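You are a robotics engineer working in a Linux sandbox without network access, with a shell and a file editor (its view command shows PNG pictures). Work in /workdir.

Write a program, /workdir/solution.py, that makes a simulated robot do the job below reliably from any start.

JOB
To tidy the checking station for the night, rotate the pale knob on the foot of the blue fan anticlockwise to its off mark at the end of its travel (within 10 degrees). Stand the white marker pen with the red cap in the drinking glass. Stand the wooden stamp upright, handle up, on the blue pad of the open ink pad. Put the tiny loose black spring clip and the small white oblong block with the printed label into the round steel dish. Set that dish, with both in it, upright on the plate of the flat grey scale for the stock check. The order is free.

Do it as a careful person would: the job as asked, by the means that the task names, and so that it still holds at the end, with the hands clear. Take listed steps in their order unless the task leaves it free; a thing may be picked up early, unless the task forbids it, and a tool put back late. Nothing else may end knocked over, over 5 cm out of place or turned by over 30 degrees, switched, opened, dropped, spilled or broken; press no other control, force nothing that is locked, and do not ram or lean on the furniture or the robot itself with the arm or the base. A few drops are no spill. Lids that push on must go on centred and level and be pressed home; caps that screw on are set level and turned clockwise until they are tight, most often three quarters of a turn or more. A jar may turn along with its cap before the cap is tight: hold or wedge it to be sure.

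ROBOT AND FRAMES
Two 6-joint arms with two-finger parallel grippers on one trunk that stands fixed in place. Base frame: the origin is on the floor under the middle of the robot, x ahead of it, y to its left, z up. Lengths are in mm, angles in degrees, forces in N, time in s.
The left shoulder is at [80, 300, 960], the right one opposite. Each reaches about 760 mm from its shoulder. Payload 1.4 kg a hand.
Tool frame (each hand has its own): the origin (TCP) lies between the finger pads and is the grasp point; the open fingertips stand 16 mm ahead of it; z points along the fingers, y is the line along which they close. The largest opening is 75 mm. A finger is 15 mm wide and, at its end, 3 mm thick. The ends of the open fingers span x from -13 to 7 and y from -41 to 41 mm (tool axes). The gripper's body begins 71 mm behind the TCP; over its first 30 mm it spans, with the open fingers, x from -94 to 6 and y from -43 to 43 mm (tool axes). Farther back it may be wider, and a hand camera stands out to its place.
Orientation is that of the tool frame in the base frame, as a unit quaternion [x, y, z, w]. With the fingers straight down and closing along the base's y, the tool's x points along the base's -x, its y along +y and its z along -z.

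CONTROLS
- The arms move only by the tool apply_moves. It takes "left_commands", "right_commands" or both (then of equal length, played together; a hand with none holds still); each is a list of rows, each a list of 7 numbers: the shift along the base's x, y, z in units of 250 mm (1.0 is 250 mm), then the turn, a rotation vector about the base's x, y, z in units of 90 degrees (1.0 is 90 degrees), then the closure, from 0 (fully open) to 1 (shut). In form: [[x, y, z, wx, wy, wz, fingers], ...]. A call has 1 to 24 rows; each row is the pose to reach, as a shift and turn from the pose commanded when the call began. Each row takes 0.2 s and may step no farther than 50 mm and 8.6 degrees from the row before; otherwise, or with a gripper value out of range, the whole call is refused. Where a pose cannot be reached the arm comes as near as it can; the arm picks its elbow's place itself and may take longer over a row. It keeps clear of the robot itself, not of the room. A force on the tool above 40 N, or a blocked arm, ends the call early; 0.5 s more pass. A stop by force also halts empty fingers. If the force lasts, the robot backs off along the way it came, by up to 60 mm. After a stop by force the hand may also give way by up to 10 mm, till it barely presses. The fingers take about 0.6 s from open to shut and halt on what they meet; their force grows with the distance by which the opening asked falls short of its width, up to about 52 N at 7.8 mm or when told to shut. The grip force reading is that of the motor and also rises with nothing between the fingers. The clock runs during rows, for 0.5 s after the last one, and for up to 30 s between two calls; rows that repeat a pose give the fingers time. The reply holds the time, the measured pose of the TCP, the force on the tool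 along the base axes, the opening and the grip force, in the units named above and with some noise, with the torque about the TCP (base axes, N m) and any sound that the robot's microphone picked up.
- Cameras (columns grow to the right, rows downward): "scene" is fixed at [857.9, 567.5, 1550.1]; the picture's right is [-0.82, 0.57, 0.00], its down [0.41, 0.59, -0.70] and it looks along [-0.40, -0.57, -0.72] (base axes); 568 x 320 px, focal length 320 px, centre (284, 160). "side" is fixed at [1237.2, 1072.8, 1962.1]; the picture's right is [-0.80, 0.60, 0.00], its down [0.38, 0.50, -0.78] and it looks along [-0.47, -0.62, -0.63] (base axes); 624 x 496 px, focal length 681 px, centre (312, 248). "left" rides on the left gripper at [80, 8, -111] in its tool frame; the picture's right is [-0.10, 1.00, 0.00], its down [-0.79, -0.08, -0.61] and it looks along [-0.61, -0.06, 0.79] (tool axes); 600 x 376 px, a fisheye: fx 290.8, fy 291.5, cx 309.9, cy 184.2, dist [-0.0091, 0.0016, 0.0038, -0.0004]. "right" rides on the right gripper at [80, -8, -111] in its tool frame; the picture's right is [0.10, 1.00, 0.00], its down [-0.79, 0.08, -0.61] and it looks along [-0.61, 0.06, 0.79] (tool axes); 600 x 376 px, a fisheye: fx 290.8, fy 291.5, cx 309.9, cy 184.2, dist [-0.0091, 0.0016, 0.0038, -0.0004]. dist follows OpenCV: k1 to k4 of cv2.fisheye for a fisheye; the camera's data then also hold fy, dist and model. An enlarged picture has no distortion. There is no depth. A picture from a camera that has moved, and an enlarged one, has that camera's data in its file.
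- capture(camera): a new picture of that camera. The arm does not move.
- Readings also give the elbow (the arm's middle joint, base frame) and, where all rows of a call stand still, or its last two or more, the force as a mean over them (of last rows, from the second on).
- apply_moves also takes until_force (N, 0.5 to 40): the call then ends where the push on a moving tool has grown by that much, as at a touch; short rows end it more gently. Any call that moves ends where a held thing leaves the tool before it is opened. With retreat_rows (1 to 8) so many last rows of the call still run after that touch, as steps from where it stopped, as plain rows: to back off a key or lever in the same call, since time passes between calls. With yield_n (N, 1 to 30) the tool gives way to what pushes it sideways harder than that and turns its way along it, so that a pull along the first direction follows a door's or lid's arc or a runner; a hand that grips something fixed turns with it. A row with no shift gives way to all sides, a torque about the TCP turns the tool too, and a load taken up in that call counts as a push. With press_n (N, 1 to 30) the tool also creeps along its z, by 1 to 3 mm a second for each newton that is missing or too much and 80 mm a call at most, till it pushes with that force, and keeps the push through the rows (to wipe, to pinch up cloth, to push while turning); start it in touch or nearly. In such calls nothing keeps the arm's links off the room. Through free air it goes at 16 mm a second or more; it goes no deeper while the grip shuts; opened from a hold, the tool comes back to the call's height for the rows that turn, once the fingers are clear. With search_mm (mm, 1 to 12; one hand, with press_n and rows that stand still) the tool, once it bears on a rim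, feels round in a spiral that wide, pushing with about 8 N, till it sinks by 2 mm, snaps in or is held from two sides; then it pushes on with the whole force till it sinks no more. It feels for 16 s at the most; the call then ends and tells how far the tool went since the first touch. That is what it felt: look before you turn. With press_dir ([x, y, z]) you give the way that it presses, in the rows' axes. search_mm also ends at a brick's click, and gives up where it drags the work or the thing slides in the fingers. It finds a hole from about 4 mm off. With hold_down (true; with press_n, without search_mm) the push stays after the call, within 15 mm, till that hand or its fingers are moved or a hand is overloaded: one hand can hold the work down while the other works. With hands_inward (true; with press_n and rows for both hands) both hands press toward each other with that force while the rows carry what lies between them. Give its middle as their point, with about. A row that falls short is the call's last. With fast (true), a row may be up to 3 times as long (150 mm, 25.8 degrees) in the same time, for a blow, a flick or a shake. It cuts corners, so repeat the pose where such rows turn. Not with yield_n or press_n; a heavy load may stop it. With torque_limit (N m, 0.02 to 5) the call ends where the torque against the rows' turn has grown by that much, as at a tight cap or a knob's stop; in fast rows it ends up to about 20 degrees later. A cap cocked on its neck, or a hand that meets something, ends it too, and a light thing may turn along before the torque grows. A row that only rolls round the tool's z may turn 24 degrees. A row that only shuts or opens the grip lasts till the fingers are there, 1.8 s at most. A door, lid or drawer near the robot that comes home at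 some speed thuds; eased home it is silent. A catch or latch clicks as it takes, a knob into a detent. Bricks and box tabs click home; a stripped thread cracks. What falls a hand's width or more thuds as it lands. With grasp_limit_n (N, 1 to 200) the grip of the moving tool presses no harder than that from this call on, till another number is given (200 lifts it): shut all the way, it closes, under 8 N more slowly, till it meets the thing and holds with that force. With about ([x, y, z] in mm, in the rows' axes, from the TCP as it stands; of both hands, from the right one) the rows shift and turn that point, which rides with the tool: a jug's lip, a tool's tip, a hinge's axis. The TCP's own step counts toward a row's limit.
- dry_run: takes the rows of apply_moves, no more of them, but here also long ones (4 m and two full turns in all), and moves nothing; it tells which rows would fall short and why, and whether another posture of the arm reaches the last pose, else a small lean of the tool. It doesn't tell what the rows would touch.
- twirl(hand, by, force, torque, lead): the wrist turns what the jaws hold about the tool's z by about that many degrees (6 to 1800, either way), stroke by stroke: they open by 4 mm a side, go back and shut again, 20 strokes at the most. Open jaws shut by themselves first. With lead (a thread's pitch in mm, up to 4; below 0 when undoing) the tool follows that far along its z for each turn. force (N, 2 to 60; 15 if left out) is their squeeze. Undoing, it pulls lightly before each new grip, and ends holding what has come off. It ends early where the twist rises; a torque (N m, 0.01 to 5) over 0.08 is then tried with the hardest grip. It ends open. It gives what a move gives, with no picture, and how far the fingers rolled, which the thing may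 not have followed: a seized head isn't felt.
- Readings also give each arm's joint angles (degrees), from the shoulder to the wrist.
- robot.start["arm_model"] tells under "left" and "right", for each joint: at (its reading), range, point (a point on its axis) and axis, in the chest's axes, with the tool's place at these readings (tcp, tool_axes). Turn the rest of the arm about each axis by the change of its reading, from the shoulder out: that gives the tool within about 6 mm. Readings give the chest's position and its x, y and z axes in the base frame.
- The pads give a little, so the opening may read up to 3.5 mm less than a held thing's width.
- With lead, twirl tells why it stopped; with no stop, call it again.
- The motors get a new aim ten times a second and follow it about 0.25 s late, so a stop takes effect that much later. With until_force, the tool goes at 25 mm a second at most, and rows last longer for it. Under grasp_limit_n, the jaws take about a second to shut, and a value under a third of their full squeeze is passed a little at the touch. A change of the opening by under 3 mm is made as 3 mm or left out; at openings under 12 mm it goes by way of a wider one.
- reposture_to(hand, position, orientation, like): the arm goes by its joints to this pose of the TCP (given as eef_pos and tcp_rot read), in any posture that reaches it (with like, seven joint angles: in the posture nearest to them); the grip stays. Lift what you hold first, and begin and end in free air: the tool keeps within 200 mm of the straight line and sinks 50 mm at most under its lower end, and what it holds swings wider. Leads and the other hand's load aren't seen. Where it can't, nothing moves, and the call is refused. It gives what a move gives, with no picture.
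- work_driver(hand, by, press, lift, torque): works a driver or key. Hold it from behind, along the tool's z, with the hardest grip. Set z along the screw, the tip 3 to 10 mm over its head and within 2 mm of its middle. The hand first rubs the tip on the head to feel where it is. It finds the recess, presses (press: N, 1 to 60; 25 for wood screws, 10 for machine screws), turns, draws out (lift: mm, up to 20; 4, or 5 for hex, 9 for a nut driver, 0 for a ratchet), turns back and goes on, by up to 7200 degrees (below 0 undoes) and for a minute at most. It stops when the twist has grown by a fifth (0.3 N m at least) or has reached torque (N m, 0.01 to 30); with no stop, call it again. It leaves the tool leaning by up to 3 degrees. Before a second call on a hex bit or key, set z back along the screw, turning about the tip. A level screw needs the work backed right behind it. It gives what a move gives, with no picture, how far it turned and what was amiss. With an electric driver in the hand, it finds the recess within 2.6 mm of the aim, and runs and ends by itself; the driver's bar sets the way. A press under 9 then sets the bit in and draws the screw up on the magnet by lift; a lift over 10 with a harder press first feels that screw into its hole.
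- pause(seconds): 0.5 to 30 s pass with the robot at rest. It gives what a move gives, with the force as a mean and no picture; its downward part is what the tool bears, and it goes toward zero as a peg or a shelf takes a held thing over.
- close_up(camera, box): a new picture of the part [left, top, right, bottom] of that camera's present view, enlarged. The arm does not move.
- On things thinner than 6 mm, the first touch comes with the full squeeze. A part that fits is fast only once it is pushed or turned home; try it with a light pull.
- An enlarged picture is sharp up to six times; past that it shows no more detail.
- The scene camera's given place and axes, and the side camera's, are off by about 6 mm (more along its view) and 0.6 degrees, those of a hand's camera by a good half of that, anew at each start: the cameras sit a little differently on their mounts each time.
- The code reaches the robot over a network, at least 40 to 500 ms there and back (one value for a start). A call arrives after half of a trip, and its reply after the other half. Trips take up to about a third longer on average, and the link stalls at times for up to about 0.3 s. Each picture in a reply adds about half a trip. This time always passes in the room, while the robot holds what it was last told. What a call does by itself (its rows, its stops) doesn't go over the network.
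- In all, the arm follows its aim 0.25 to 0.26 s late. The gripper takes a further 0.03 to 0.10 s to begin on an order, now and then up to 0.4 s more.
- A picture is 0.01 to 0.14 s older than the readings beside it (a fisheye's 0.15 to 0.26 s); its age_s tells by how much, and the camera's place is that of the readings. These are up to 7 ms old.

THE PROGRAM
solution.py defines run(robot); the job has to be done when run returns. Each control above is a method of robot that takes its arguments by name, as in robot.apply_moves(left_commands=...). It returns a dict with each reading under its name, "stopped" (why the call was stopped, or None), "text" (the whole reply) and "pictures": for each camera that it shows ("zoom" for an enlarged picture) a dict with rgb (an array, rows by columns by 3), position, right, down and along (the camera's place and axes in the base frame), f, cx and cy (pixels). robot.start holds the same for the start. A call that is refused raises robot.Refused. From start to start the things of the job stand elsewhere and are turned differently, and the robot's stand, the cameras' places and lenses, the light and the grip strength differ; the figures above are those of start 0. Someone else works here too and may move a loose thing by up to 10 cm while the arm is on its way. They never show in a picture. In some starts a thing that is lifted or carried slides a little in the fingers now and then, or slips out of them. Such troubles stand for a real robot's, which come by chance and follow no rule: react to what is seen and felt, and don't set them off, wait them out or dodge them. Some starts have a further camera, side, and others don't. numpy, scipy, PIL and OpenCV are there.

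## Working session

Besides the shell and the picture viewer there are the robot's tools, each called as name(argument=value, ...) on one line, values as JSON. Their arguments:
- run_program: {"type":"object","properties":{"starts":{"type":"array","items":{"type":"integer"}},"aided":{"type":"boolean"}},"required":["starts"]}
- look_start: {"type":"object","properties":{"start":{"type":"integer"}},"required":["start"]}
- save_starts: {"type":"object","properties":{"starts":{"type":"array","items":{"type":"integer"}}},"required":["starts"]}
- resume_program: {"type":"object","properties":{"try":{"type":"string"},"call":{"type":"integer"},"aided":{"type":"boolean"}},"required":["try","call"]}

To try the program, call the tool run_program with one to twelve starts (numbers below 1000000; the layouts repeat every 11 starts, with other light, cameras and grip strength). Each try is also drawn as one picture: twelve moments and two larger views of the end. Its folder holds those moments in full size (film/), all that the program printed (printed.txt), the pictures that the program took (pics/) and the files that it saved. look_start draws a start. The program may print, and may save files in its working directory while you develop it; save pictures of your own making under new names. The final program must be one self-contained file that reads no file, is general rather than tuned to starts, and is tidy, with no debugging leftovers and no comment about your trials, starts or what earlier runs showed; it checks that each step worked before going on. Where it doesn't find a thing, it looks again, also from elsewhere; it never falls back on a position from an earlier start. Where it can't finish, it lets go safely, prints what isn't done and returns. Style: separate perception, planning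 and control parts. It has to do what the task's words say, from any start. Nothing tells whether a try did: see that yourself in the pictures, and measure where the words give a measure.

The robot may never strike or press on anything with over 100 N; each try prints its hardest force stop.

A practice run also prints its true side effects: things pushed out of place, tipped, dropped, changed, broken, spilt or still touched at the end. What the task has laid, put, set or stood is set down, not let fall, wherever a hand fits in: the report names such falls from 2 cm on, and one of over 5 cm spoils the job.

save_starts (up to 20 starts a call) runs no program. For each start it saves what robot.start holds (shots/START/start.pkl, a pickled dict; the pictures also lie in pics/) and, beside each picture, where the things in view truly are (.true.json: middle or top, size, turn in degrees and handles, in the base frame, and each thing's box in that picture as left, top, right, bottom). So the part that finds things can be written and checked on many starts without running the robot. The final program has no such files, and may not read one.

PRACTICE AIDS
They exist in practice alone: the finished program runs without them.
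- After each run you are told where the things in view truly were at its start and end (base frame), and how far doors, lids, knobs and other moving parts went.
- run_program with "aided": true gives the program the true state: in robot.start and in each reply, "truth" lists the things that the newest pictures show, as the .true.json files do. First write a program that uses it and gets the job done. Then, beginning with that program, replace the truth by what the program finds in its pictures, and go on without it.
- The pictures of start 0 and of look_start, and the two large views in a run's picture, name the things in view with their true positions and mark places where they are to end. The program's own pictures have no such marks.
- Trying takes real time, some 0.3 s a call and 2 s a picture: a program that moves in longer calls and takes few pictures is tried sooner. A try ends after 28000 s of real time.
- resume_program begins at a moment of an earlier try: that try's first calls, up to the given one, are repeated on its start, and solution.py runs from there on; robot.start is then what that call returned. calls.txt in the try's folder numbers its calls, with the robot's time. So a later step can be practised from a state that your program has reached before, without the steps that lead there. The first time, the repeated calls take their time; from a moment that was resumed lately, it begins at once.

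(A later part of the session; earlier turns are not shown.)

run_program(starts=[100,101,105,106,107,108,109,110], aided=true)

```text
start 100: the program ran to its end; ended at 928 s after 553 calls; force stops 0; side effects: none; picture: runs/016_start100/film.png
truly, at the start (base frame, mm): desk fan speed dial middle [743.0, -127.0, 807.0], turned to 80.0 degrees (shut 0.0, open 120.0); marker pen middle [410.0, 225.0, 769.0], turned -171.0 degrees; tumbler middle [702.0, 205.0, 806.0], turned -127.0 degrees; rubber stamp middle [528.0, 242.0, 799.0], turned -83.0 degrees; ink pad top [481.0, 113.0, 774.0], turned -88.0 degrees; spare clip middle [652.0, 0.0, 767.0], turned -90.0 degrees; steel parts dish middle [428.0, -282.0, 781.0], turned 170.0 degrees; LED driver middle [572.0, -198.0, 771.0], turned 103.0 degrees; check scale pan top [503.0, -50.0, 778.0], turned -90.0 degrees; check scale tare button middle [399.0, -105.0, 779.0], slid to -0.0 (shut 0.0, open 2.0); ink pad middle [517.0, 114.0, 768.0], turned -88.0 degrees; check scale middle [485.0, -50.0, 769.0], turned -90.0 degrees; spring clip middle [683.0, 473.0, 783.0], turned to -0.0 degrees (shut 0.0, open 145.0); downlight housing middle [665.0, 550.0, 780.0], turned -77.0 degrees; housing's polybag middle [682.0, 538.0, 775.0]; desk fan middle [783.0, -184.0, 959.0], turned -145.0 degrees
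truly, at the end (base frame, mm): desk fan speed dial middle [743.0, -127.0, 807.0], turned to 0.7 degrees (shut 0.0, open 120.0); marker pen middle [701.0, 205.0, 840.0], turned -12.0 degrees; tumbler middle [702.0, 205.0, 806.0], turned -127.0 degrees; crate stand middle [152.0, 1915.0, 305.0], turned -90.0 degrees; rubber stamp middle [474.0, 111.0, 813.0], turned -87.0 degrees; ink pad top [481.0, 113.0, 774.0], turned -88.0 degrees; spare clip middle [537.0, -73.0, 799.0], turned -134.0 degrees; steel parts dish middle [503.0, -50.0, 799.0], turned -165.0 degrees; LED driver middle [488.0, -66.0, 803.0], turned 121.0 degrees; check scale pan top [503.0, -50.0, 778.0], turned -90.0 degrees; check scale tare button middle [399.0, -105.0, 779.0], slid to -0.0 (shut 0.0, open 2.0)
truly, parts that move: desk fan speed dial turns from 0 (shut) to 120 (open) degrees: 80 at the start, 0 to 80 on the way, 0.7 at the end; check scale tare button slides from 0 (shut) to 2 (open) mm: -0 at the start, -0 to -0 on the way, -0 at the end; spring clip turns from 0 (shut) to 145 (open) degrees: -0 at the start, -0 to -0 on the way, -0 at the end; desk fan vanes turns from 0 (shut) to 180 (open) degrees: 26166.4 at the start, 26166.4 to 511372 on the way, 511372 at the end; clear key slides from 0 (shut) to 7 (open) mm: -0 at the start, -0 to -0 on the way, -0 at the end; spring clip turns from 0 (shut) to 145 (open) degrees: -0 at the start, -0 to -0 on the way, -0 at the end; spring clip turns from 0 (shut) to 145 (open) degrees: -0 at the start, -0 to -0 on the way, -0 at the end; count key slides from 0 (shut) to 7 (open) mm: -0 at the start, -0 to -0 on the way, -0 at the end

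start 101: the program ran to its end; ended at 778 s after 518 calls; force stops 0; side effects: none; picture: runs/016_start101/film.png
truly, at the start (base frame, mm): desk fan speed dial middle [743.0, -177.0, 807.0], turned to 80.0 degrees (shut 0.0, open 120.0); marker pen middle [441.0, 243.0, 769.0], turned 105.0 degrees; tumbler middle [703.0, 211.0, 806.0], turned -75.0 degrees; rubber stamp middle [590.0, 257.0, 799.0], turned -87.0 degrees; ink pad top [476.0, 97.0, 774.0], turned -118.0 degrees; spare clip middle [652.0, -50.0, 767.0], turned -90.0 degrees; steel parts dish middle [430.0, -318.0, 781.0], turned -11.0 degrees; LED driver middle [563.0, -317.0, 771.0], turned 84.0 degrees; check scale pan top [503.0, -100.0, 778.0], turned -90.0 degrees; check scale tare button middle [399.0, -155.0, 779.0], slid to -0.0 (shut 0.0, open 2.0); check scale middle [485.0, -100.0, 769.0], turned -90.0 degrees; ink pad middle [508.0, 80.0, 768.0], turned -118.0 degrees; spring clip middle [683.0, 423.0, 783.0], turned to -0.0 degrees (shut 0.0, open 145.0); downlight housing middle [665.0, 500.0, 780.0], turned -77.0 degrees; housing's polybag middle [682.0, 488.0, 775.0]; spring clip middle [647.0, 577.0, 783.0], turned to -0.0 degrees (shut 0.0, open 145.0)
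truly, at the end (base frame, mm): desk fan speed dial middle [743.0, -177.0, 807.0], turned to 0.0 degrees (shut 0.0, open 120.0); marker pen middle [710.0, 208.0, 840.0], turned -9.0 degrees; tumbler middle [704.0, 211.0, 806.0], turned -75.0 degrees; rubber stamp middle [478.0, 95.0, 813.0], turned -118.0 degrees; ink pad top [476.0, 97.0, 774.0], turned -118.0 degrees; spare clip middle [624.0, 3.0, 767.0], turned -91.0 degrees; steel parts dish middle [503.0, -103.0, 799.0], turned 14.0 degrees; LED driver middle [488.0, -117.0, 803.0], turned 160.0 degrees; check scale pan top [503.0, -100.0, 778.0], turned -90.0 degrees; check scale tare button middle [399.0, -155.0, 779.0], slid to -0.0 (shut 0.0, open 2.0)
truly, parts that move: desk fan speed dial turns from 0 (shut) to 120 (open) degrees: 80 at the start, 0 to 80 on the way, 0 at the end; check scale tare button slides from 0 (shut) to 2 (open) mm: -0 at the start, -0 to -0 on the way, -0 at the end; spring clip turns from 0 (shut) to 145 (open) degrees: -0 at the start, -0 to -0 on the way, -0 at the end; spring clip turns from 0 (shut) to 145 (open) degrees: -0 at the start, -0 to -0 on the way, -0 at the end; desk fan vanes turns from 0 (shut) to 180 (open) degrees: 25458.6 at the start, 25458.6 to 416467 on the way, 416467 at the end; clear key slides from 0 (shut) to 7 (open) mm: -0 at the start, -0 to -0 on the way, -0 at the end; count key slides from 0 (shut) to 7 (open) mm: -0 at the start, -0 to -0 on the way, -0 at the end; spring clip turns from 0 (shut) to 145 (open) degrees: -0 at the start, -0 to -0 on the way, -0 at the end
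219s clip: the clip is no longer where it was
271s clip: there is no way to bring the clip to the dish
278s clip: there is no way to bring the clip to the dish
282s clip: there is no way to bring the clip to the dish
371s clip: there is no way to bring the clip to the dish
376s clip: there is no way to bring the clip to the dish
381s clip: there is no way to bring the clip to the dish
386s clip: there is no way to bring the clip to the dish
703s clip: there is no way to bring the clip to the dish
709s clip: there is no way to bring the clip to the dish
715s clip: there is no way to bring the clip to the dish
721s clip: there is no way to bring the clip to the dish
Not done: put the clip in the dish (there is no way to bring the clip to the dish).

start 105: the program ran to its end; ended at 786 s after 511 calls; force stops 0; side effects: none; picture: runs/016_start105/film.png
truly, at the start (base frame, mm): desk fan speed dial middle [693.0, -277.0, 807.0], turned to 80.0 degrees (shut 0.0, open 120.0); marker pen middle [330.0, 20.0, 769.0], turned -90.0 degrees; tumbler middle [620.0, 123.0, 806.0], turned 99.0 degrees; crate stand middle [102.0, 1765.0, 305.0], turned -90.0 degrees; rubber stamp middle [328.0, 184.0, 799.0], turned -111.0 degrees; ink pad top [431.0, 54.0, 774.0], turned -89.0 degrees; spare clip middle [602.0, -150.0, 767.0], turned -90.0 degrees; steel parts dish middle [376.0, -414.0, 781.0], turned -113.0 degrees; LED driver middle [527.0, -369.0, 771.0], turned -94.0 degrees; check scale pan top [453.0, -200.0, 778.0], turned -90.0 degrees; check scale tare button middle [349.0, -255.0, 779.0], slid to -0.0 (shut 0.0, open 2.0); check scale middle [435.0, -200.0, 769.0], turned -90.0 degrees; spring clip middle [633.0, 323.0, 783.0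], turned to -0.0 degrees (shut 0.0, open 145.0); downlight housing middle [615.0, 400.0, 780.0], turned -77.0 degrees; housing's polybag middle [632.0, 388.0, 775.0]; ink pad middle [467.0, 55.0, 768.0], turned -89.0 degrees
truly, at the end (base frame, mm): desk fan speed dial middle [693.0, -277.0, 807.0], turned to 0.3 degrees (shut 0.0, open 120.0); marker pen middle [629.0, 114.0, 832.0], turned -19.0 degrees; tumbler middle [620.0, 123.0, 806.0], turned 99.0 degrees; crate stand middle [102.0, 1765.0, 305.0], turned -90.0 degrees; rubber stamp middle [431.0, 53.0, 813.0], turned -95.0 degrees; ink pad top [431.0, 54.0, 774.0], turned -89.0 degrees; spare clip middle [473.0, -166.0, 799.0], turned -53.0 degrees; steel parts dish middle [451.0, -198.0, 799.0], turned -74.0 degrees; LED driver middle [437.0, -214.0, 803.0], turned -19.0 degrees; check scale pan top [453.0, -200.0, 778.0], turned -90.0 degrees; check scale tare button middle [349.0, -255.0, 779.0], slid to -0.0 (shut 0.0, open 2.0); check scale middle [435.0, -200.0, 769.0], turned -90.0 degrees; downlight housing middle [615.0, 400.0, 780.0], turned -77.0 degrees
truly, parts that move: desk fan speed dial turns from 0 (shut) to 120 (open) degrees: 80 at the start, 0 to 80 on the way, 0.3 at the end; check scale tare button slides from 0 (shut) to 2 (open) mm: -0 at the start, -0 to -0 on the way, -0 at the end; spring clip turns from 0 (shut) to 145 (open) degrees: -0 at the start, -0 to -0 on the way, -0 at the end; clear key slides from 0 (shut) to 7 (open) mm: -0 at the start, -0 to -0 on the way, -0 at the end; count key slides from 0 (shut) to 7 (open) mm: -0 at the start, -0 to -0 on the way, -0 at the end; desk fan vanes turns from 0 (shut) to 180 (open) degrees: 26166.4 at the start, 26166.4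 to 458402 on the way, 458402 at the end; spring clip turns from 0 (shut) to 145 (open) degrees: -0 at the start, -0 to -0 on the way, -0 at the end; spring clip turns from 0 (shut) to 145 (open) degrees: -0 at the start, -0 to -0 on the way, -0 at the end

start 106: the program ran to its end; ended at 998 s after 532 calls; force stops 0; side effects: none; picture: runs/016_start106/film.png
truly, at the start (base frame, mm): desk fan speed dial middle [693.0, -77.0, 807.0], turned to 80.0 degrees (shut 0.0, open 120.0); marker pen middle [331.0, 203.0, 769.0], turned 90.0 degrees; tumbler middle [657.0, 307.0, 806.0], turned 109.0 degrees; rubber stamp middle [430.0, 383.0, 799.0], turned 63.0 degrees; ink pad top [482.0, 243.0, 774.0], turned 135.0 degrees; spare clip middle [602.0, 50.0, 767.0], turned -90.0 degrees; steel parts dish middle [426.0, -201.0, 781.0], turned -163.0 degrees; LED driver middle [550.0, -180.0, 771.0], turned -90.0 degrees; check scale pan top [453.0, 0.0, 778.0], turned -90.0 degrees; ink pad middle [456.0, 217.0, 768.0], turned 135.0 degrees; check scale tare button middle [349.0, -55.0, 779.0], slid to -0.0 (shut 0.0, open 2.0); check scale middle [435.0, 0.0, 769.0], turned -90.0 degrees; spring clip middle [633.0, 523.0, 783.0], turned to -0.0 degrees (shut 0.0, open 145.0); desk fan middle [733.0, -134.0, 959.0], turned -145.0 degrees; count key middle [676.0, 55.0, 818.0], slid to -0.0 (shut 0.0, open 7.0); downlight housing middle [615.0, 600.0, 780.0], turned -77.0 degrees
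truly, at the end (base frame, mm): desk fan speed dial middle [693.0, -76.0, 807.0], turned to 0.1 degrees (shut 0.0, open 120.0); marker pen middle [664.0, 305.0, 840.0], turned 130.0 degrees; tumbler middle [658.0, 307.0, 806.0], turned 109.0 degrees; crate stand middle [102.0, 1965.0, 305.0], turned -90.0 degrees; rubber stamp middle [482.0, 244.0, 813.0], turned -45.0 degrees; ink pad top [482.0, 243.0, 774.0], turned 135.0 degrees; spare clip middle [485.0, -20.0, 799.0], turned -134.0 degrees; steel parts dish middle [452.0, 2.0, 799.0], turned -142.0 degrees; LED driver middle [433.0, 2.0, 803.0], turned -59.0 degrees; check scale pan top [453.0, 0.0, 778.0], turned -90.0 degrees; ink pad middle [456.0, 217.0, 768.0], turned 135.0 degrees
truly, parts that move: desk fan speed dial turns from 0 (shut) to 120 (open) degrees: 80 at the start, -0 to 80.1 on the way, 0.1 at the end; check scale tare button slides from 0 (shut) to 2 (open) mm: -0 at the start, -0 to -0 on the way, -0 at the end; spring clip turns from 0 (shut) to 145 (open) degrees: -0 at the start, -0 to -0 on the way, -0 at the end; count key slides from 0 (shut) to 7 (open) mm: -0 at the start, -0 to -0 on the way, -0 at the end; desk fan vanes turns from 0 (shut) to 180 (open) degrees: 26368.6 at the start, 26368.6 to 668218 on the way, 668218 at the end; clear key slides from 0 (shut) to 7 (open) mm: -0 at the start, -0 to -0 on the way, -0 at the end; spring clip turns from 0 (shut) to 145 (open) degrees: -0 at the start, -0 to -0 on the way, -0 at the end; spring clip turns from 0 (shut) to 145 (open) degrees: -0 at the start, -0 to -0 on the way, -0 at the end
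520s block: the block is no longer where it was

start 107: the program ran to its end; ended at 896 s after 545 calls; force stops 0; side effects: none; picture: runs/016_start107/film.png
truly, at the start (base frame, mm): desk fan speed dial middle [693.0, -127.0, 807.0], turned to 80.0 degrees (shut 0.0, open 120.0); marker pen middle [344.0, 185.0, 769.0], turned -89.0 degrees; tumbler middle [649.0, 173.0, 806.0], turned 131.0 degrees; crate stand middle [102.0, 1915.0, 305.0], turned -90.0 degrees; rubber stamp middle [404.0, 238.0, 799.0], turned -71.0 degrees; ink pad top [512.0, 267.0, 774.0], turned -172.0 degrees; spare clip middle [602.0, 0.0, 767.0], turned -90.0 degrees; steel parts dish middle [416.0, -281.0, 781.0], turned -178.0 degrees; LED driver middle [550.0, -230.0, 771.0], turned -90.0 degrees; check scale pan top [453.0, -50.0, 778.0], turned -90.0 degrees; ink pad middle [517.0, 231.0, 768.0], turned -172.0 degrees; check scale tare button middle [349.0, -105.0, 779.0], slid to -0.0 (shut 0.0, open 2.0); check scale middle [435.0, -50.0, 769.0], turned -90.0 degrees; spring clip middle [633.0, 473.0, 783.0], turned to -0.0 degrees (shut 0.0, open 145.0); downlight housing middle [615.0, 550.0, 780.0], turned -77.0 degrees; housing's polybag middle [632.0, 538.0, 775.0]
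truly, at the end (base frame, mm): desk fan speed dial middle [693.0, -127.0, 807.0], turned to 0.3 degrees (shut 0.0, open 120.0); marker pen middle [650.0, 167.0, 840.0], turned -74.0 degrees; tumbler middle [649.0, 173.0, 806.0], turned 131.0 degrees; crate stand middle [102.0, 1915.0, 305.0], turned -90.0 degrees; rubber stamp middle [511.0, 264.0, 813.0], turned 5.0 degrees; ink pad top [512.0, 267.0, 774.0], turned -172.0 degrees; spare clip middle [465.0, -14.0, 799.0], turned -53.0 degrees; steel parts dish middle [447.0, -46.0, 799.0], turned -154.0 degrees; LED driver middle [448.0, -66.0, 803.0], turned 141.0 degrees; check scale pan top [453.0, -50.0, 778.0], turned -90.0 degrees; check scale tare button middle [349.0, -105.0, 779.0], slid to -0.0 (shut 0.0, open 2.0); ink pad middle [517.0, 231.0, 768.0], turned -172.0 degrees; downlight housing middle [615.0, 550.0, 780.0], turned -77.0 degrees
truly, parts that move: desk fan speed dial turns from 0 (shut) to 120 (open) degrees: 80 at the start, 0 to 80 on the way, 0.3 at the end; check scale tare button slides from 0 (shut) to 2 (open) mm: -0 at the start, -0 to -0 on the way, -0 at the end; spring clip turns from 0 (shut) to 145 (open) degrees: -0 at the start, -0 to -0 on the way, -0 at the end; desk fan vanes turns from 0 (shut) to 180 (open) degrees: 25989.5 at the start, 25989.5 to 455024 on the way, 455024 at the end; clear key slides from 0 (shut) to 7 (open) mm: -0 at the start, -0 to -0 on the way, -0 at the end; spring clip turns from 0 (shut) to 145 (open) degrees: -0 at the start, -0 to -0 on the way, -0 at the end; spring clip turns from 0 (shut) to 145 (open) degrees: -0 at the start, -0 to -0 on the way, -0 at the end; count key slides from 0 (shut) to 7 (open) mm: -0 at the start, -0 to -0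 on the way, -0 at the end

start 108: the program ran to its end; ended at 809 s after 525 calls; force stops 0; side effects: none; picture: runs/016_start108/film.png
truly, at the start (base frame, mm): desk fan speed dial middle [743.0, -127.0, 807.0], turned to 80.0 degrees (shut 0.0, open 120.0); marker pen middle [403.0, 222.0, 769.0], turned 176.0 degrees; tumbler middle [706.0, 227.0, 806.0], turned -94.0 degrees; rubber stamp middle [528.0, 265.0, 799.0], turned 54.0 degrees; ink pad top [464.0, 130.0, 774.0], turned -90.0 degrees; spare clip middle [652.0, 0.0, 767.0], turned -90.0 degrees; steel parts dish middle [463.0, -280.0, 781.0], turned -74.0 degrees; LED driver middle [600.0, -230.0, 771.0], turned -90.0 degrees; check scale pan top [503.0, -50.0, 778.0], turned -90.0 degrees; check scale tare button middle [399.0, -105.0, 779.0], slid to -0.0 (shut 0.0, open 2.0); ink pad middle [500.0, 130.0, 768.0], turned -90.0 degrees; check scale middle [485.0, -50.0, 769.0], turned -90.0 degrees; spring clip middle [683.0, 473.0, 783.0], turned to -0.0 degrees (shut 0.0, open 145.0); downlight housing middle [665.0, 550.0, 780.0], turned -77.0 degrees; housing's polybag middle [682.0, 538.0, 775.0]; desk fan middle [783.0, -184.0, 959.0], turned -145.0 degrees
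truly, at the end (base frame, mm): desk fan speed dial middle [743.0, -127.0, 807.0], turned to 0.2 degrees (shut 0.0, open 120.0); marker pen middle [718.0, 231.0, 831.0], turned -172.0 degrees; tumbler middle [706.0, 227.0, 806.0], turned -94.0 degrees; crate stand middle [152.0, 1915.0, 305.0], turned -90.0 degrees; rubber stamp middle [460.0, 133.0, 813.0], turned 90.0 degrees; ink pad top [464.0, 130.0, 774.0], turned -90.0 degrees; spare clip middle [484.0, -60.0, 799.0], turned -77.0 degrees; steel parts dish middle [502.0, -51.0, 799.0], turned -54.0 degrees; LED driver middle [518.0, -38.0, 803.0], turned -180.0 degrees; check scale pan top [503.0, -50.0, 778.0], turned -90.0 degrees; check scale tare button middle [399.0, -105.0, 779.0], slid to -0.0 (shut 0.0, open 2.0); ink pad middle [500.0, 130.0, 768.0], turned -90.0 degrees
truly, parts that move: desk fan speed dial turns from 0 (shut) to 120 (open) degrees: 80 at the start, -0 to 80 on the way, 0.2 at the end; check scale tare button slides from 0 (shut) to 2 (open) mm: -0 at the start, -0 to -0 on the way, -0 at the end; spring clip turns from 0 (shut) to 145 (open) degrees: -0 at the start, -0 to -0 on the way, -0 at the end; desk fan vanes turns from 0 (shut) to 180 (open) degrees: 25989.5 at the start, 25989.5 to 401649 on the way, 401649 at the end; clear key slides from 0 (shut) to 7 (open) mm: -0 at the start, -0 to -0 on the way, -0 at the end; spring clip turns from 0 (shut) to 145 (open) degrees: -0 at the start, -0 to -0 on the way, -0 at the end; spring clip turns from 0 (shut) to 145 (open) degrees: -0 at the start, -0 to -0 on the way, -0 at the end; count key slides from 0 (shut) to 7 (open) mm: -0 at the start, -0 to -0 on the way, -0 at the end
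230s clip: the clip is no longer where it was

start 109: the program ran to its end; ended at 1303 s after 643 calls; force stops 0; side effects: none; picture: runs/016_start109/film.png
truly, at the start (base frame, mm): desk fan speed dial middle [693.0, -77.0, 807.0], turned to 80.0 degrees (shut 0.0, open 120.0); marker pen middle [329.0, 178.0, 769.0], turned -106.0 degrees; tumbler middle [647.0, 281.0, 806.0], turned 79.0 degrees; rubber stamp middle [553.0, 313.0, 799.0], turned -29.0 degrees; ink pad top [493.0, 160.0, 774.0], turned 82.0 degrees; spare clip middle [602.0, 50.0, 767.0], turned -90.0 degrees; steel parts dish middle [381.0, -210.0, 781.0], turned 50.0 degrees; LED driver middle [550.0, -180.0, 771.0], turned -90.0 degrees; check scale pan top [453.0, 0.0, 778.0], turned -90.0 degrees; ink pad middle [457.0, 165.0, 768.0], turned 82.0 degrees; check scale tare button middle [349.0, -55.0, 779.0], slid to -0.0 (shut 0.0, open 2.0); check scale middle [435.0, 0.0, 769.0], turned -90.0 degrees; spring clip middle [633.0, 523.0, 783.0], turned to -0.0 degrees (shut 0.0, open 145.0); desk fan middle [733.0, -134.0, 959.0], turned -145.0 degrees; count key middle [676.0, 55.0, 818.0], slid to -0.0 (shut 0.0, open 7.0); downlight housing middle [615.0, 600.0, 780.0], turned -77.0 degrees
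truly, at the end (base frame, mm): desk fan speed dial middle [693.0, -77.0, 807.0], turned to 60.0 degrees (shut 0.0, open 120.0); marker pen middle [329.0, 178.0, 769.0], turned -106.0 degrees; tumbler middle [647.0, 281.0, 806.0], turned 79.0 degrees; rubber stamp middle [553.0, 313.0, 799.0], turned -29.0 degrees; ink pad top [493.0, 160.0, 774.0], turned 82.0 degrees; spare clip middle [602.0, 50.0, 767.0], turned -90.0 degrees; steel parts dish middle [438.0, -171.0, 781.0], turned 50.0 degrees; LED driver middle [550.0, -180.0, 771.0], turned -90.0 degrees; check scale pan top [453.0, 0.0, 778.0], turned -90.0 degrees; check scale tare button middle [349.0, -55.0, 779.0], slid to -0.0 (shut 0.0, open 2.0); check scale middle [435.0, 0.0, 769.0], turned -90.0 degrees; ink pad middle [457.0, 165.0, 768.0], turned 82.0 degrees; desk fan middle [733.0, -134.0, 959.0], turned -145.0 degrees
truly, parts that move: desk fan speed dial turns from 0 (shut) to 120 (open) degrees: 80 at the start, 48.1 to 80 on the way, 60 at the end; check scale tare button slides from 0 (shut) to 2 (open) mm: -0 at the start, -0 to -0 on the way, -0 at the end; spring clip turns from 0 (shut) to 145 (open) degrees: -0 at the start, -0 to -0 on the way, -0 at the end; count key slides from 0 (shut) to 7 (open) mm: -0 at the start, -0 to -0 on the way, -0 at the end; desk fan vanes turns from 0 (shut) to 180 (open) degrees: 26621.4 at the start, 26621.4 to 3.23455e+06 on the way, 3.23455e+06 at the end; clear key slides from 0 (shut) to 7 (open) mm: -0 at the start, -0 to -0 on the way, -0 at the end; spring clip turns from 0 (shut) to 145 (open) degrees: -0 at the start, -0 to -0 on the way, -0 at the end; spring clip turns from 0 (shut) to 145 (open) degrees: -0 at the start, -0 to -0 on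 the way, -0 at the end
419s knob: the knob stays 51 degrees from the mark
673s knob: the knob stays 59 degrees from the mark
990s knob: the knob stays 60 degrees from the mark
1248s knob: the knob stays 62 degrees from the mark
1298s dish: the dish is no longer where it was
TIME CAP

start 110: the program ran to its end; ended at 995 s after 690 calls; force stops 0; side effects: none; picture: runs/016_start110/film.png
truly, at the start (base frame, mm): desk fan speed dial middle [743.0, -77.0, 807.0], turned to 80.0 degrees (shut 0.0, open 120.0); marker pen middle [411.0, 337.0, 769.0], turned -64.0 degrees; tumbler middle [580.0, 290.0, 806.0], turned -95.0 degrees; rubber stamp middle [568.0, 406.0, 799.0], turned -4.0 degrees; ink pad top [464.0, 180.0, 774.0], turned -90.0 degrees; spare clip middle [652.0, 50.0, 767.0], turned -90.0 degrees; steel parts dish middle [439.0, -225.0, 781.0], turned -134.0 degrees; LED driver middle [600.0, -180.0, 771.0], turned -90.0 degrees; check scale pan top [503.0, 0.0, 778.0], turned -90.0 degrees; ink pad middle [500.0, 180.0, 768.0], turned -90.0 degrees; check scale tare button middle [399.0, -55.0, 779.0], slid to -0.0 (shut 0.0, open 2.0); check scale middle [485.0, 0.0, 769.0], turned -90.0 degrees; spring clip middle [683.0, 523.0, 783.0], turned to -0.0 degrees (shut 0.0, open 145.0); count key middle [726.0, 55.0, 818.0], slid to -0.0 (shut 0.0, open 7.0); downlight housing middle [665.0, 600.0, 780.0], turned -77.0 degrees; desk fan middle [783.0, -134.0, 959.0], turned -145.0 degrees
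truly, at the end (base frame, mm): desk fan speed dial middle [743.0, -76.0, 807.0], turned to 0.2 degrees (shut 0.0, open 120.0); marker pen middle [584.0, 288.0, 840.0], turned -62.0 degrees; tumbler middle [580.0, 290.0, 806.0], turned -95.0 degrees; rubber stamp middle [467.0, 181.0, 813.0], turned -92.0 degrees; ink pad top [464.0, 180.0, 774.0], turned -90.0 degrees; spare clip middle [500.0, 14.0, 799.0], turned -74.0 degrees; steel parts dish middle [502.0, 1.0, 799.0], turned -116.0 degrees; LED driver middle [511.0, -17.0, 803.0], turned 159.0 degrees; check scale pan top [503.0, 0.0, 778.0], turned -90.0 degrees; ink pad middle [500.0, 180.0, 768.0], turned -90.0 degrees
truly, parts that move: desk fan speed dial turns from 0 (shut) to 120 (open) degrees: 80 at the start, -0 to 80 on the way, 0.2 at the end; check scale tare button slides from 0 (shut) to 2 (open) mm: -0 at the start, -0 to -0 on the way, -0 at the end; spring clip turns from 0 (shut) to 145 (open) degrees: -0 at the start, -0 to -0 on the way, -0 at the end; count key slides from 0 (shut) to 7 (open) mm: -0 at the start, -0 to -0 on the way, -0 at the end; desk fan vanes turns from 0 (shut) to 180 (open) degrees: 26393.9 at the start, 26393.9 to 1.97837e+06 on the way, 1.97837e+06 at the end; spring clip turns from 0 (shut) to 145 (open) degrees: -0 at the start, -0 to -0 on the way, -0 at the end; spring clip turns from 0 (shut) to 145 (open) degrees: -0 at the start, -0 to -0 on the way, -0 at the end; clear key slides from 0 (shut) to 7 (open) mm: -0 at the start, -0 to -0 on the way, -0 at the end
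110s knob: the fan's knob cannot be made out
130s knob: the fan's knob cannot be made out
151s knob: the fan's knob cannot be made out
172s knob: the fan's knob cannot be made out
```

```bash
cd /workdir && grep -v calib runs/016_start109/log.txt | cut -c1-170 | sed -n 1,150p
```

```text
[49 83s] survey fan [ 719. -136.] 0.81; scale [427.  -2.] 0.87; dish [ 370. -210.] 0.81; ink pad [486. 156.] 0.80; counter [664.  35.] 0.72; glass [643. 275.] 0.58; block
[49 83s] plan_transfer clip 1.9 of 2.1 l [589.  46. 778.] p30 j5 -5 j6 -8 r13 
[49 83s] plan_transfer clip 5.9 of 5.9 r [588.  45. 782.] p36 j5 18 j6 59 r5 
[49 83s] plan_transfer clip 2.0 of 2.0 l [589.  46. 778.] p30 j5 -5 j6 -8 r13 
[49 83s] plan_transfer clip 9.3 of 9.3 r [588.  43. 782.] p36 j5 9 j6 44 r8 
[49 83s] plan_route 2 legs to r [594. -81. 874.] p50 j5 25 j6 -66 r29 
[58 135s] plan_route 1 legs to r [597. -46. 869.] p60 j5 44 j6 95 r25 
[67 151s] read_knob knob [680.1 -83.2 808.6] yaw -134 tilt 0 q0.98 e2.9 v2 true [693. -77. 807.] setting 79.5 true 80.0 
[67 151s] plan_stroke cost 0.1 start -134 yaw 3 r [657. -93. 823.] p69 j5 24 j6 -79 r31 
[67 151s] plan_route 2 legs to r [625. -95. 838.] p69 j5 25 j6 -79 r34 
[77 171s] push_knob knob [680.1 -83.1 809.2] yaw -134 tilt 0 q0.98 e1.2 v1 moved [-0.   0.1  0.6] 0.0d true [693. -77. 807.]
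[78 175s] line [649.3 -89.5 827.1] miss [0.1 1.4 1. ] 
[81 180s] settle [0.4 0.2 0.7] 
[82 182s] angle left 108 off [-1.2 -0.5  2.6] F 0.0 felt [-5.7, -3.1, 2.7] 
[83 184s] angle left 92 off [0.1 0.  2.9] F 0.0 felt [-3.6, -1.3, 2.5] 
[84 187s] angle left 75 off [0.8 0.9 3.1] F 0.0 felt [-4.1, -1.6, 3.2] 
[85 189s] angle left 49 off [0.3 1.4 3.2] F 0.0 felt [-3.2, -1.5, 2.3] 
[86 191s] angle left 30 off [-0.2  1.6  3.3] F 0.0 felt [-4.6, -1.7, 1.8] 
[87 194s] angle left -2 off [-1.8  2.2  3.1] F 0.0 felt [-6.5, -1.8, 2.4] 
[88 196s] angle left -31 off [-1.6  0.6  3.2] F 0.0 felt [-6.0, -2.3, 3.5] 
[89 199s] line [642.6 -98.7 840.1] miss [-0.2 -0.1 -1.1] 
[89 199s] plan_route 1 legs to r [591. -82. 874.] p50 j5 25 j6 -66 r30 
[97 209s] plan_route 1 legs to r [595. -48. 869.] p60 j5 44 j6 96 r24 
[106 225s] read_knob knob [680.1 -83.7 808.6] yaw -125 tilt 0 q0.98 e2.9 v2 true [693. -77. 807.] setting 70.5 true 74.1 
[106 225s] plan_stroke cost 0.1 start -125 yaw 3 r [657. -95. 823.] p69 j5 23 j6 -80 r31 
[106 225s] plan_route 2 legs to r [626. -97. 838.] p69 j5 25 j6 -79 r34 
[116 246s] push_knob knob [679.9 -83.  809.2] yaw -125 tilt 0 q0.94 e1.2 v1 moved [-0.2  0.7  0.6] 0.0d true [693. -77. 807.]
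[117 250s] line [649.  -90.8 827.1] miss [0.4 0.9 1.7] 
[118 251s] settle [ 0.1  0.6 -0.6] 
[119 253s] angle left 105 off [-1.7 -0.7  2.5] F 0.0 felt [-6.6, -2.5, 2.5] 
[120 256s] angle left 84 off [1.1 1.  3. ] F 1.2 felt [-4.8, -2.2, 2.8] 
[121 258s] angle left 61 off [1.  2.1 2.6] F 0.7 felt [-0.9, -0.1, 2.4] 
[122 260s] angle left 39 off [0.  1.4 3.1] F 0.4 felt [-3.1, -1.5, 4.0] 
[123 262s] angle left 13 off [-0.7  1.7  2.8] F 0.3 felt [-6.3, -2.2, 3.4] 
[124 265s]   REPLY apply_moves None ['heard: click']
[124 265s] angle left -12 off [-1.3  1.   2.9] F 0.2 felt [-5.5, -3.0, 3.0] 
[125 267s] angle left -40 off [-1.   0.2  3. ] F 0.1 felt [-4.4, -2.9, 2.8] 
[126 270s] line [644.1 -98.  839.8] miss [ 0.6 -0.  -1.2] 
[126 270s] plan_route 1 legs to r [591. -82. 874.] p50 j5 25 j6 -66 r30 
[134 280s] plan_route 1 legs to r [595. -48. 869.] p60 j5 44 j6 96 r24 
[143 296s] read_knob knob [679.4 -84.1 808.6] yaw -114 tilt 0 q0.99 e2.9 v2 true [693. -77. 807.] setting 58.8 true 60.0 
[143 296s] plan_stroke cost 0.1 start -114 yaw 3 r [658. -97. 823.] p69 j5 23 j6 -80 r31 
[143 296s] plan_route 2 legs to r [626. -99. 838.] p69 j5 25 j6 -79 r33 
[153 317s] push_knob knob [679.2 -83.  809.4] yaw -114 tilt 0 q0.97 e1.2 v1 moved [-0.3  1.1  0.7] 0.0d true [693. -77. 807.]
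[154 321s] line [648.5 -92.5 827.3] miss [-0.3  0.9  2. ] 
[157 325s] settle [-0.1  0.3  0.1] 
[158 328s] angle left 81 off [-0.8 -0.7  0.2] F 0.0 felt [-5.1, -1.8, 2.5] 
[159 330s] angle left 75 off [-0.5 -0.5 -0.2] F 0.0 felt [-6.0, -2.8, 3.1] 
[160 332s] angle left 73 off [-0.4 -0.4 -0.2] F 0.0 felt [-6.1, -2.4, 2.9] 
[161 334s] angle left 66 off [-0.3 -0.3 -0.1] F 1.2 felt [-8.2, -2.0, 3.2] 
[162 336s] angle left 65 off [-0.2 -0.3 -0.1] F 0.7 felt [-5.3, -0.9, 1.7] 
[163 338s] angle left 64 off [-0.4 -0.6  0.1] F 1.9 felt [-9.0, -2.6, 3.4] 
[164 340s] angle left 62 off [-0.4 -0.5  0.2] F 3.2 felt [-11.9, -2.7, 2.8] 
[165 342s] angle left 60 off [-0.3 -0.4  0.3] F 4.4 felt [-10.5, -2.2, 3.8] 
[166 344s] angle left 1 off [ 0.7 -1.2  6.2] F 5.6 felt [-3.9, -2.4, 2.0] 
[167 347s] line [648.2 -92.1 825.1] miss [ 0.7  0.9 -0.6] 
[168 348s] settle [-0.6  0.1  0.7] 
[169 351s] angle left 87 off [-0.3 -0.1 -0.7] F 0.0 felt [-5.5, -3.6, 2.6] 
[170 353s] angle left 86 off [-0.1  0.  -0.8] F 0.0 felt [-3.7, -0.2, 2.1] 
[171 355s] angle left 88 off [ 0. -0. -2.] F 1.2 felt [-4.0, 0.8, 0.8] 
[172 357s] angle left 81 off [-0.2 -0.2 -2.1] F 2.4 felt [-2.0, 0.4, 1.3] 
[173 359s] angle left 76 off [-0.2 -0.3 -3.1] F 1.5 felt [-2.7, -0.6, 0.7] 
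[174 361s] angle left 71 off [-0.4 -0.5 -3.6] F 2.7 felt [-4.3, -1.1, 2.1] 
[175 363s] angle left 68 off [-0.3 -0.5 -4. ] F 3.9 felt [-10.0, -1.4, 2.1] 
[176 365s] angle left 62 off [-0.2 -0.4 -3.9] F 5.1 felt [-5.8, -0.2, -1.1] 
[177 367s] angle left 60 off [-0.4 -0.8 -4.7] F 3.1 felt [-8.2, -1.5, 1.4] 
[178 370s] angle left 59 off [-0.6 -1.4 -4.6] F 4.3 felt [-9.3, -0.8, 1.4] 
[179 372s] angle left 58 off [-0.7 -1.8 -5.8] F 5.5 felt [-10.5, -1.7, 2.6] 
[180 374s] angle left 46 off [-0.5 -2.4 -6.8] F 6.7 felt [-10.3, -3.7, 2.7] 
[181 377s] line [648.5 -91.7 828.6] miss [ 0.5  0.  -0.9] 
[181 377s] settle [ 0.5  0.  -0.9] 
[182 379s] angle left 85 off [0.5 0.5 1.5] F 0.0 felt [-5.6, -2.5, 2.4] 
[183 381s] angle left 84 off [-0.1 -0.1 -0.6] F 0.0 felt [1.1, 2.0, -0.5] 
[184 383s] angle left 65 off [0.7 1.2 1.7] F 1.2 felt [0.1, 0.9, -1.8] 
[185 385s] angle left 39 off [0.2 3.  4.5] F 0.7 felt [-2.4, -0.3, -1.5] 
[186 388s] angle left 6 off [-1.4  2.6  3.8] F 0.4 felt [-4.7, -1.9, 2.2] 
[187 390s] angle left -30 off [-2.2  1.   2.9] F 0.3 felt [-5.2, -2.4, 2.1] 
[188 392s] line [640.8 -98.4 840. ] miss [ 0.1  0.  -1.2] 
[188 392s] plan_route 1 legs to r [590. -83. 874.] p50 j5 25 j6 -66 r30 
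[196 403s] plan_route 1 legs to r [594. -48. 869.] p60 j5 44 j6 96 r24 
[205 419s] read_knob knob [678.8 -84.  808.6] yaw -106 tilt 0 q0.98 e2.9 v2 true [693. -77. 807.] setting 50.8 true 50.1 
[205 419s]   TROUBLE in switch_off_fan the knob stays 51 degrees from the mark
[205 419s] attempt ==== knob False cpu 18.0
[205 419s] plan_route 1 legs to r [590. -83. 874.] p50 j5 25 j6 -66 r30 
[214 436s] plan_route 1 legs to r [593. -48. 869.] p60 j5 44 j6 96 r24 
[222 452s]   REPLY pause None ['heard: click']
[223 452s] read_knob knob [679.1 -83.6 808.6] yaw -108 tilt 0 q0.98 e2.9 v2 true [693. -77. 807.] setting 53.2 true 60.2 
[223 452s] plan_stroke cost 0.1 start -108 yaw 3 r [658. -97. 823.] p69 j5 23 j6 -80 r31 
[223 452s] plan_route 2 legs to r [626. -99. 838.] p69 j5 25 j6 -79 r33 
[233 473s] push_knob knob [679.  -83.2 809.5] yaw -108 tilt 0 q0.94 e1.2 v1 moved [-0.1  0.3  0.8] 0.0d true [693. -77. 807.]
[234 478s] line [648.6 -93.8 827.4] miss [0.6 0.6 1.2] 
[236 481s] settle [0.6 0.4 0.1] 
[237 483s] angle left 86 off [-0.1 -0.1  0.8] F 0.0 felt [-7.2, -3.2, 4.0] 
[238 486s] angle left 81 off [0.4 0.4 1.6] F 1.2 felt [-8.5, -2.4, 3.5] 
[239 488s] angle left 77 off [0.6 0.7 1.7] F 2.4 felt [-7.0, -1.1, 3.5] 
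[240 490s] angle left 69 off [0.7 1.  1.9] F 3.6 felt [-8.3, -0.7, 2.3] 
[241 492s] angle left 67 off [0.6 1.  2. ] F 2.2 felt [-9.4, -2.7, 4.0] 
[242 495s] angle left 10 off [-0.7  1.1  5.4] F 3.4 felt [-4.6, -1.6, 2.1] 
[243 497s] angle left -107 off [-3.8 -5.5  5.5] F 2.0 felt [-5.2, -3.0, 2.7] 
[244 500s] line [642.2 -94.  842.6] miss [ 0.6  0.1 -0.9] 
[244 500s] plan_route 1 legs to r [590. -82. 874.] p50 j5 25 j6 -66 r30 
[252 510s] plan_route 1 legs to r [594. -48. 869.] p60 j5 44 j6 96 r24 
[261 526s] read_knob knob [678.9 -84.2 808.6] yaw -117 tilt 0 q0.99 e2.9 v2 true [693. -77. 807.] setting 61.0 true 60.0 
[261 526s] plan_stroke cost 0.1 start -117 yaw 3 r [657. -97. 823.] p69 j5 23 j6 -80 r31 
[261 526s] plan_route 2 legs to r [625. -98. 838.] p69 j5 25 j6 -79 r33 
[271 548s] push_knob knob [678.6 -83.  809.3] yaw -117 tilt 0 q0.97 e1.2 v1 moved [-0.3  1.2  0.7] 0.0d true [693. -77. 807.]
[272 552s] line [647.9 -92.2 827.2] miss [0.2 1.4 1.1] 
[273 554s] settle [ 0.  -0.2 -0.1] 
[274 556s] angle left 92 off [0.3 0.1 1.7] F 0.0 felt [-4.7, -2.3, 1.4] 
[275 558s] angle left 84 off [1.  0.8 1.7] F 1.2 felt [-2.7, 0.6, 2.8] 
[276 561s] angle left 72 off [1.1 1.4 2.4] F 0.7 felt [0.5, 1.5, 1.4] 
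[277 563s] angle left 53 off [0.5 1.7 2.9] F 0.4 felt [1.2, 1.2, -0.7] 
[278 565s] angle left 24 off [-0.6  2.6  2.8] F 0.3 felt [-5.5, -2.2, 3.3] 
[279 568s] angle left -5 off [-1.4  1.6  2.8] F 0.2 felt [-5.0, -2.0, 2.5] 
[280 570s] angle left -42 off [-1.5  0.3  3.2] F 0.1 felt [-1.5, 0.6, 0.3] 
[281 573s] line [642.4 -97.8 840.2] miss [ 0.1  0.7 -1.5] 
[281 573s] plan_route 1 legs to r [590. -83. 874.] p50 j5 25 j6 -66 r30 
[289 583s] plan_route 1 legs to r [593. -48. 869.] p60 j5 44 j6 96 r24 
[298 600s] read_knob knob [678.7 -83.9 808.6] yaw -115 tilt 0 q0.99 e2.9 v2 true [693. -77. 807.] setting 59.4 true 60.0 
[298 600s] plan_stroke cost 0.1 start -115 yaw 3 r [657. -97. 823.] p69 j5 23 j6 -80 r31 
[298 600s] plan_route 2 legs to r [625. -98. 838.] p69 j5 25 j6 -79 r33 
[308 620s] push_knob knob [678.4 -82.9 809.3] yaw -115 tilt 0 q0.97 e1.2 v1 moved [-0.3  1.1  0.6] 0.0d true [693. -77. 807.]
[309 625s] line [647.6 -92.3 827.2] miss [0.1 1.5 1.2] 
[311 628s] settle [ 0.1 -0.5 -1. ] 
[312 630s] angle left 85 off [-0.1 -0.1  0.9] F 0.0 felt [-4.7, -2.7, 2.3] 
[313 632s] angle left 76 off [0.3 0.4 0.8] F 0.0 felt [-1.8, 0.4, 1.6] 
[314 635s] angle left 73 off [0.3 0.3 0.9] F 0.0 felt [-0.9, 0.3, -0.2] 
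[315 637s] angle left 69 off [0.2 0.3 0.8] F 1.2 felt [-1.6, 1.5, 1.4] 
[316 639s] angle left 37 off [-0.1  0.2  3. ] F 2.4 felt [-4.2, -2.2, 3.0] 
[317 642s] angle left 2 off [-0.4  0.4  3.2] F 1.5 felt [-5.2, -1.3, 0.7] 
[318 644s] angle left -45 off [-1.8  0.2  2.8] F 0.9 felt [-5.0, -2.0, 2.5] 
[319 646s] line [642.2 -97.4 839.7] miss [ 0.8  0.3 -1.5] 
[319 646s] plan_route 1 legs to r [590. -82. 874.] p50 j5 25 j6 -66 r30 
[327 657s] plan_route 1 legs to r [593. -48. 869.] p60 j5 44 j6 96 r24 
[336 673s] read_knob knob [678.5 -84.  808.6] yaw -115 tilt 0 q0.99 e2.9 v2 true [693. -77. 807.] setting 59.2 true 60.0 
[336 673s]   TROUBLE in switch_off_fan the knob stays 59 degrees from the mark
[336 673s] attempt ==== knob False cpu 23.2
[336 673s] plan_route 1 legs to r [590. -83. 874.] p50 j5 25 j6 -66 r30 
[345 690s] plan_route 1 legs to r [593. -48. 869.] p60 j5 44 j6 96 r24 
[354 706s] read_knob knob [678.5 -83.4 808.6] yaw -116 tilt 0 q0.99 e2.9 v2 true [693. -77. 807.] setting 60.0 true 60.0 
[354 706s] plan_stroke cost 0.1 start -116 yaw 3 r [656. -96. 823.] p69 j5 23 j6 -80 r31 
[354 706s] plan_route 2 legs to r [625. -98. 838.] p69 j5 25 j6 -79 r33 
[364 728s] push_knob knob [678.3 -82.7 809.2] yaw -116 tilt 0 q0.96 e1.2 v1 moved [-0.2  0.7  0.6] 0.0d true [693. -77. 807.]
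[365 732s] line [647.5 -92.1 827.2] miss [0.5 0.8 2.2] 
[368 737s] settle [ 0.5 -0.2 -0.1] 
[369 739s] angle left 89 off [-0.  0.  1.] F 0.0 felt [-4.6, -2.4, 2.3] 
[370 742s] angle left 80 off [-0.1 -0.   0.3] F 0.0 felt [-7.6, -3.6, 3.2] 
[371 744s] angle left 79 off [0.1 0.1 0.5] F 0.0 felt [-1.8, 1.0, 1.4] 
[372 746s] angle left 75 off [-0.1 -0.   0.3] F 1.2 felt [-2.8, 0.7, 2.6] 
[373 748s] angle left 66 off [0.5 1.  1.8] F 2.4 felt [-3.2, 0.4, 1.7] 
```

```bash
cd /workdir && for s in 100 101 105 106 107 108 110; do echo "== $s"; grep -E "read_knob|plan_stroke|push_knob|attempt ==== knob" runs/016_start$s/log.txt | cut -c1-170; grep -c "angle left" runs/016_start$s/log.txt; done
```

```text
== 100
[61 118s] read_knob knob [ 729.2 -133.4  808.6] yaw -131 tilt 0 q0.97 e2.9 v2 true [ 743. -127.  807.] setting 75.4 true 80.0 
[61 118s] plan_stroke cost 0.0 start -131 yaw 2 r [ 706. -143.  823.] p69 j5 18 j6 -82 r26 
[72 139s] push_knob knob [ 728.9 -132.2  808.8] yaw -131 tilt 0 q0.96 e1.2 v1 moved [-0.3  1.2  0.1] 0.0d true [ 743. -127.  807.]
[128 234s] read_knob knob [ 728.5 -133.1  808.6] yaw 125 tilt 0 q0.98 e3.0 v2 true [ 743. -127.  807.] setting 0.6 true 0.7 
[128 234s] attempt ==== knob True cpu 7.9
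[509 852s] read_knob knob [ 729.3 -135.2  808.6] yaw -56 tilt 0 q0.98 e2.9 v2 true [ 743. -127.  807.] setting 0.2 true 0.7 
[509 852s] attempt ==== knob True cpu 4.7
26
== 101
[70 115s] read_knob knob [ 736.1 -174.3  808.6] yaw -131 tilt 0 q0.98 e2.9 v2 true [ 743. -177.  807.] setting 76.6 true 80.0 
[70 115s] plan_stroke cost 0.0 start -131 yaw 3 r [ 713. -185.  823.] p69 j5 14 j6 -84 r28 
[81 133s] push_knob knob [ 735.9 -173.3  808.3] yaw -131 tilt 0 q0.96 e1.2 v1 moved [-0.3  1.1 -0.4] 0.0d true [ 743. -177.  807.]
[123 194s] read_knob knob [ 735.5 -174.4  808.6] yaw -54 tilt 0 q0.98 e3.0 v2 true [ 743. -177.  807.] setting -0.9 true 0.0 
[123 194s] attempt ==== knob True cpu 6.5
[469 691s] read_knob knob [ 737.2 -176.6  808.6] yaw 127 tilt 0 q0.99 e3.0 v2 true [ 743. -177.  807.] setting -1.5 true 0.0 
[469 691s] attempt ==== knob True cpu 4.3
18
== 105
[59 112s] read_knob knob [ 679.8 -288.8  808.6] yaw -132 tilt 0 q0.98 e2.9 v2 true [ 693. -277.  807.] setting 76.5 true 80.0 
[59 112s] plan_stroke cost 0.0 start -132 yaw 1 r [ 656. -298.  823.] p69 j5 5 j6 -88 r27 
[70 130s] push_knob knob [ 679.6 -287.7  808.8] yaw -132 tilt 0 q0.96 e1.2 v1 moved [-0.2  1.1  0.2] 0.0d true [ 693. -277.  807.]
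[126 213s] read_knob knob [ 679.2 -288.5  808.6] yaw 124 tilt 0 q0.99 e2.9 v2 true [ 693. -277.  807.] setting 0.6 true 0.3 
[126 213s] attempt ==== knob True cpu 7.0
[469 726s] read_knob knob [ 681.7 -290.4  808.6] yaw 124 tilt 0 q0.98 e2.9 v2 true [ 693. -277.  807.] setting -1.0 true 0.3 
[469 726s] attempt ==== knob True cpu 4.1
20
== 106
[60 124s] read_knob knob [689.5 -73.2 808.6] yaw -133 tilt 0 q0.96 e2.9 v2 true [693. -77. 807.] setting 79.5 true 80.0 
[60 124s] plan_stroke cost 0.1 start -133 yaw 8 r [667. -85. 823.] p69 j5 18 j6 -82 r30 
[64 136s] push_knob knob [689.2 -72.4 809.1] yaw -133 tilt 0 q0.97 e1.2 v1 moved [-0.2  0.8  0.4] 0.0d true [693. -77. 807.]
[102 196s] read_knob knob [689.4 -73.2 808.6] yaw -124 tilt 0 q0.97 e2.9 v2 true [693. -77. 807.] setting 70.2 true 74.9 
[102 196s] plan_stroke cost 0.1 start -124 yaw 4 r [667. -85. 823.] p69 j5 23 j6 -80 r28 
[108 211s] push_knob knob [689.1 -72.2 809.1] yaw -124 tilt 0 q0.97 e1.2 v1 moved [-0.2  1.   0.4] 0.0d true [693. -77. 807.]
[151 292s] read_knob knob [688.9 -72.8 808.6] yaw 128 tilt 0 q0.97 e2.9 v2 true [693. -76. 807.] setting -1.6 true 0.1 
[151 292s] attempt ==== knob True cpu 12.6
[492 914s] read_knob knob [690.2 -73.8 808.6] yaw 125 tilt 0 q0.99 e3.0 v2 true [693. -76. 807.] setting 0.8 true 0.1 
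[492 914s] attempt ==== knob True cpu 4.8
29
== 107
[79 136s] read_knob knob [ 676.4 -126.6  808.6] yaw -135 tilt 0 q0.98 e2.9 v2 true [ 693. -127.  807.] setting 80.1 true 80.0 
[79 136s] plan_stroke cost 0.0 start -135 yaw 4 r [ 653. -136.  823.] p69 j5 19 j6 -82 r35 
[87 145s] push_knob knob [ 676.4 -126.5  808.5] yaw -135 tilt 0 q0.96 e1.4 v1 moved [-0.   0.1 -0.2] 0.0d true [ 693. -127.  807.]
[124 208s] read_knob knob [ 675.8 -127.5  808.6] yaw -54 tilt 0 q0.99 e3.0 v2 true [ 693. -127.  807.] setting -1.4 true 0.3 
[124 208s] attempt ==== knob True cpu 5.7
[497 818s] read_knob knob [ 679.  -131.9  808.6] yaw -54 tilt 0 q1.00 e2.9 v2 true [ 693. -127.  807.] setting -0.7 true 0.3 
[497 818s] attempt ==== knob True cpu 3.8
17
== 108
[63 111s] read_knob knob [ 742.5 -106.   808.6] yaw -131 tilt 0 q0.98 e2.9 v2 true [ 743. -127.  807.] setting 78.1 true 80.0 
[63 111s] plan_stroke cost 0.0 start -131 yaw 8 r [ 720. -118.  823.] p69 j5 13 j6 -84 r22 
[69 126s] push_knob knob [ 742.1 -104.6  809.3] yaw -131 tilt 0 q0.96 e1.2 v1 moved [-0.4  1.4  0.6] 0.0d true [ 743. -127.  807.]
[105 185s] read_knob knob [ 742.7 -105.   808.6] yaw 127 tilt 0 q0.99 e2.9 v2 true [ 743. -127.  807.] setting -0.3 true 0.2 
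[105 185s] attempt ==== knob True cpu 6.6
[482 741s] read_knob knob [ 746.1 -105.6  808.6] yaw -56 tilt 0 q0.98 e2.9 v2 true [ 743. -127.  807.] setting 2.7 true 0.2 
[482 741s] attempt ==== knob True cpu 4.8
20
== 110
[71 110s]   TROUBLE in read_knob the fan's knob cannot be made out
[71 110s] attempt ==== knob False 
[89 130s]   TROUBLE in read_knob the fan's knob cannot be made out
[89 130s] attempt ==== knob False 
[107 151s]   TROUBLE in read_knob the fan's knob cannot be made out
[107 151s] attempt ==== knob False 
[125 172s]   TROUBLE in read_knob the fan's knob cannot be made out
[125 172s] attempt ==== knob False 
[484 667s] read_knob knob [751.8 -92.6 808.6] yaw -135 tilt 0 q0.79 e3.0 v2 true [743. -77. 807.] setting 78.1 true 80.0 
[484 667s] plan_stroke cost 0.1 start -135 yaw 1 r [ 728. -102.  823.] p66 j5 22 j6 -69 r15 
[495 688s] push_knob knob [751.5 -90.9 804. ] yaw -135 tilt 0 q0.90 e1.4 v1 moved [-0.3  1.8 -4.6] 0.0d true [743. -77. 807.]
[526 732s] read_knob knob [749.8 -92.  808.6] yaw -132 tilt 0 q0.96 e3.0 v2 true [743. -77. 807.] setting 75.0 true 79.2 
[526 732s] plan_stroke cost 0.1 start -132 yaw 1 r [ 726. -102.  823.] p66 j5 22 j6 -69 r16 
[536 749s] push_knob knob [749.6 -90.7 807.9] yaw -132 tilt 0 q0.95 e1.3 v1 moved [-0.2  1.3 -0.8] 0.0d true [743. -77. 807.]
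[575 810s] read_knob knob [750.3 -92.1 808.6] yaw 124 tilt 0 q0.97 e3.0 v2 true [743. -76. 807.] setting 0.6 true 0.2 
[575 810s] attempt ==== knob True cpu 25.0
[647 918s] read_knob knob [750.5 -91.3 808.6] yaw -57 tilt 0 q0.97 e3.0 v2 true [743. -76. 807.] setting 2.6 true 0.2 
[647 918s] attempt ==== knob True cpu 5.1
27
```

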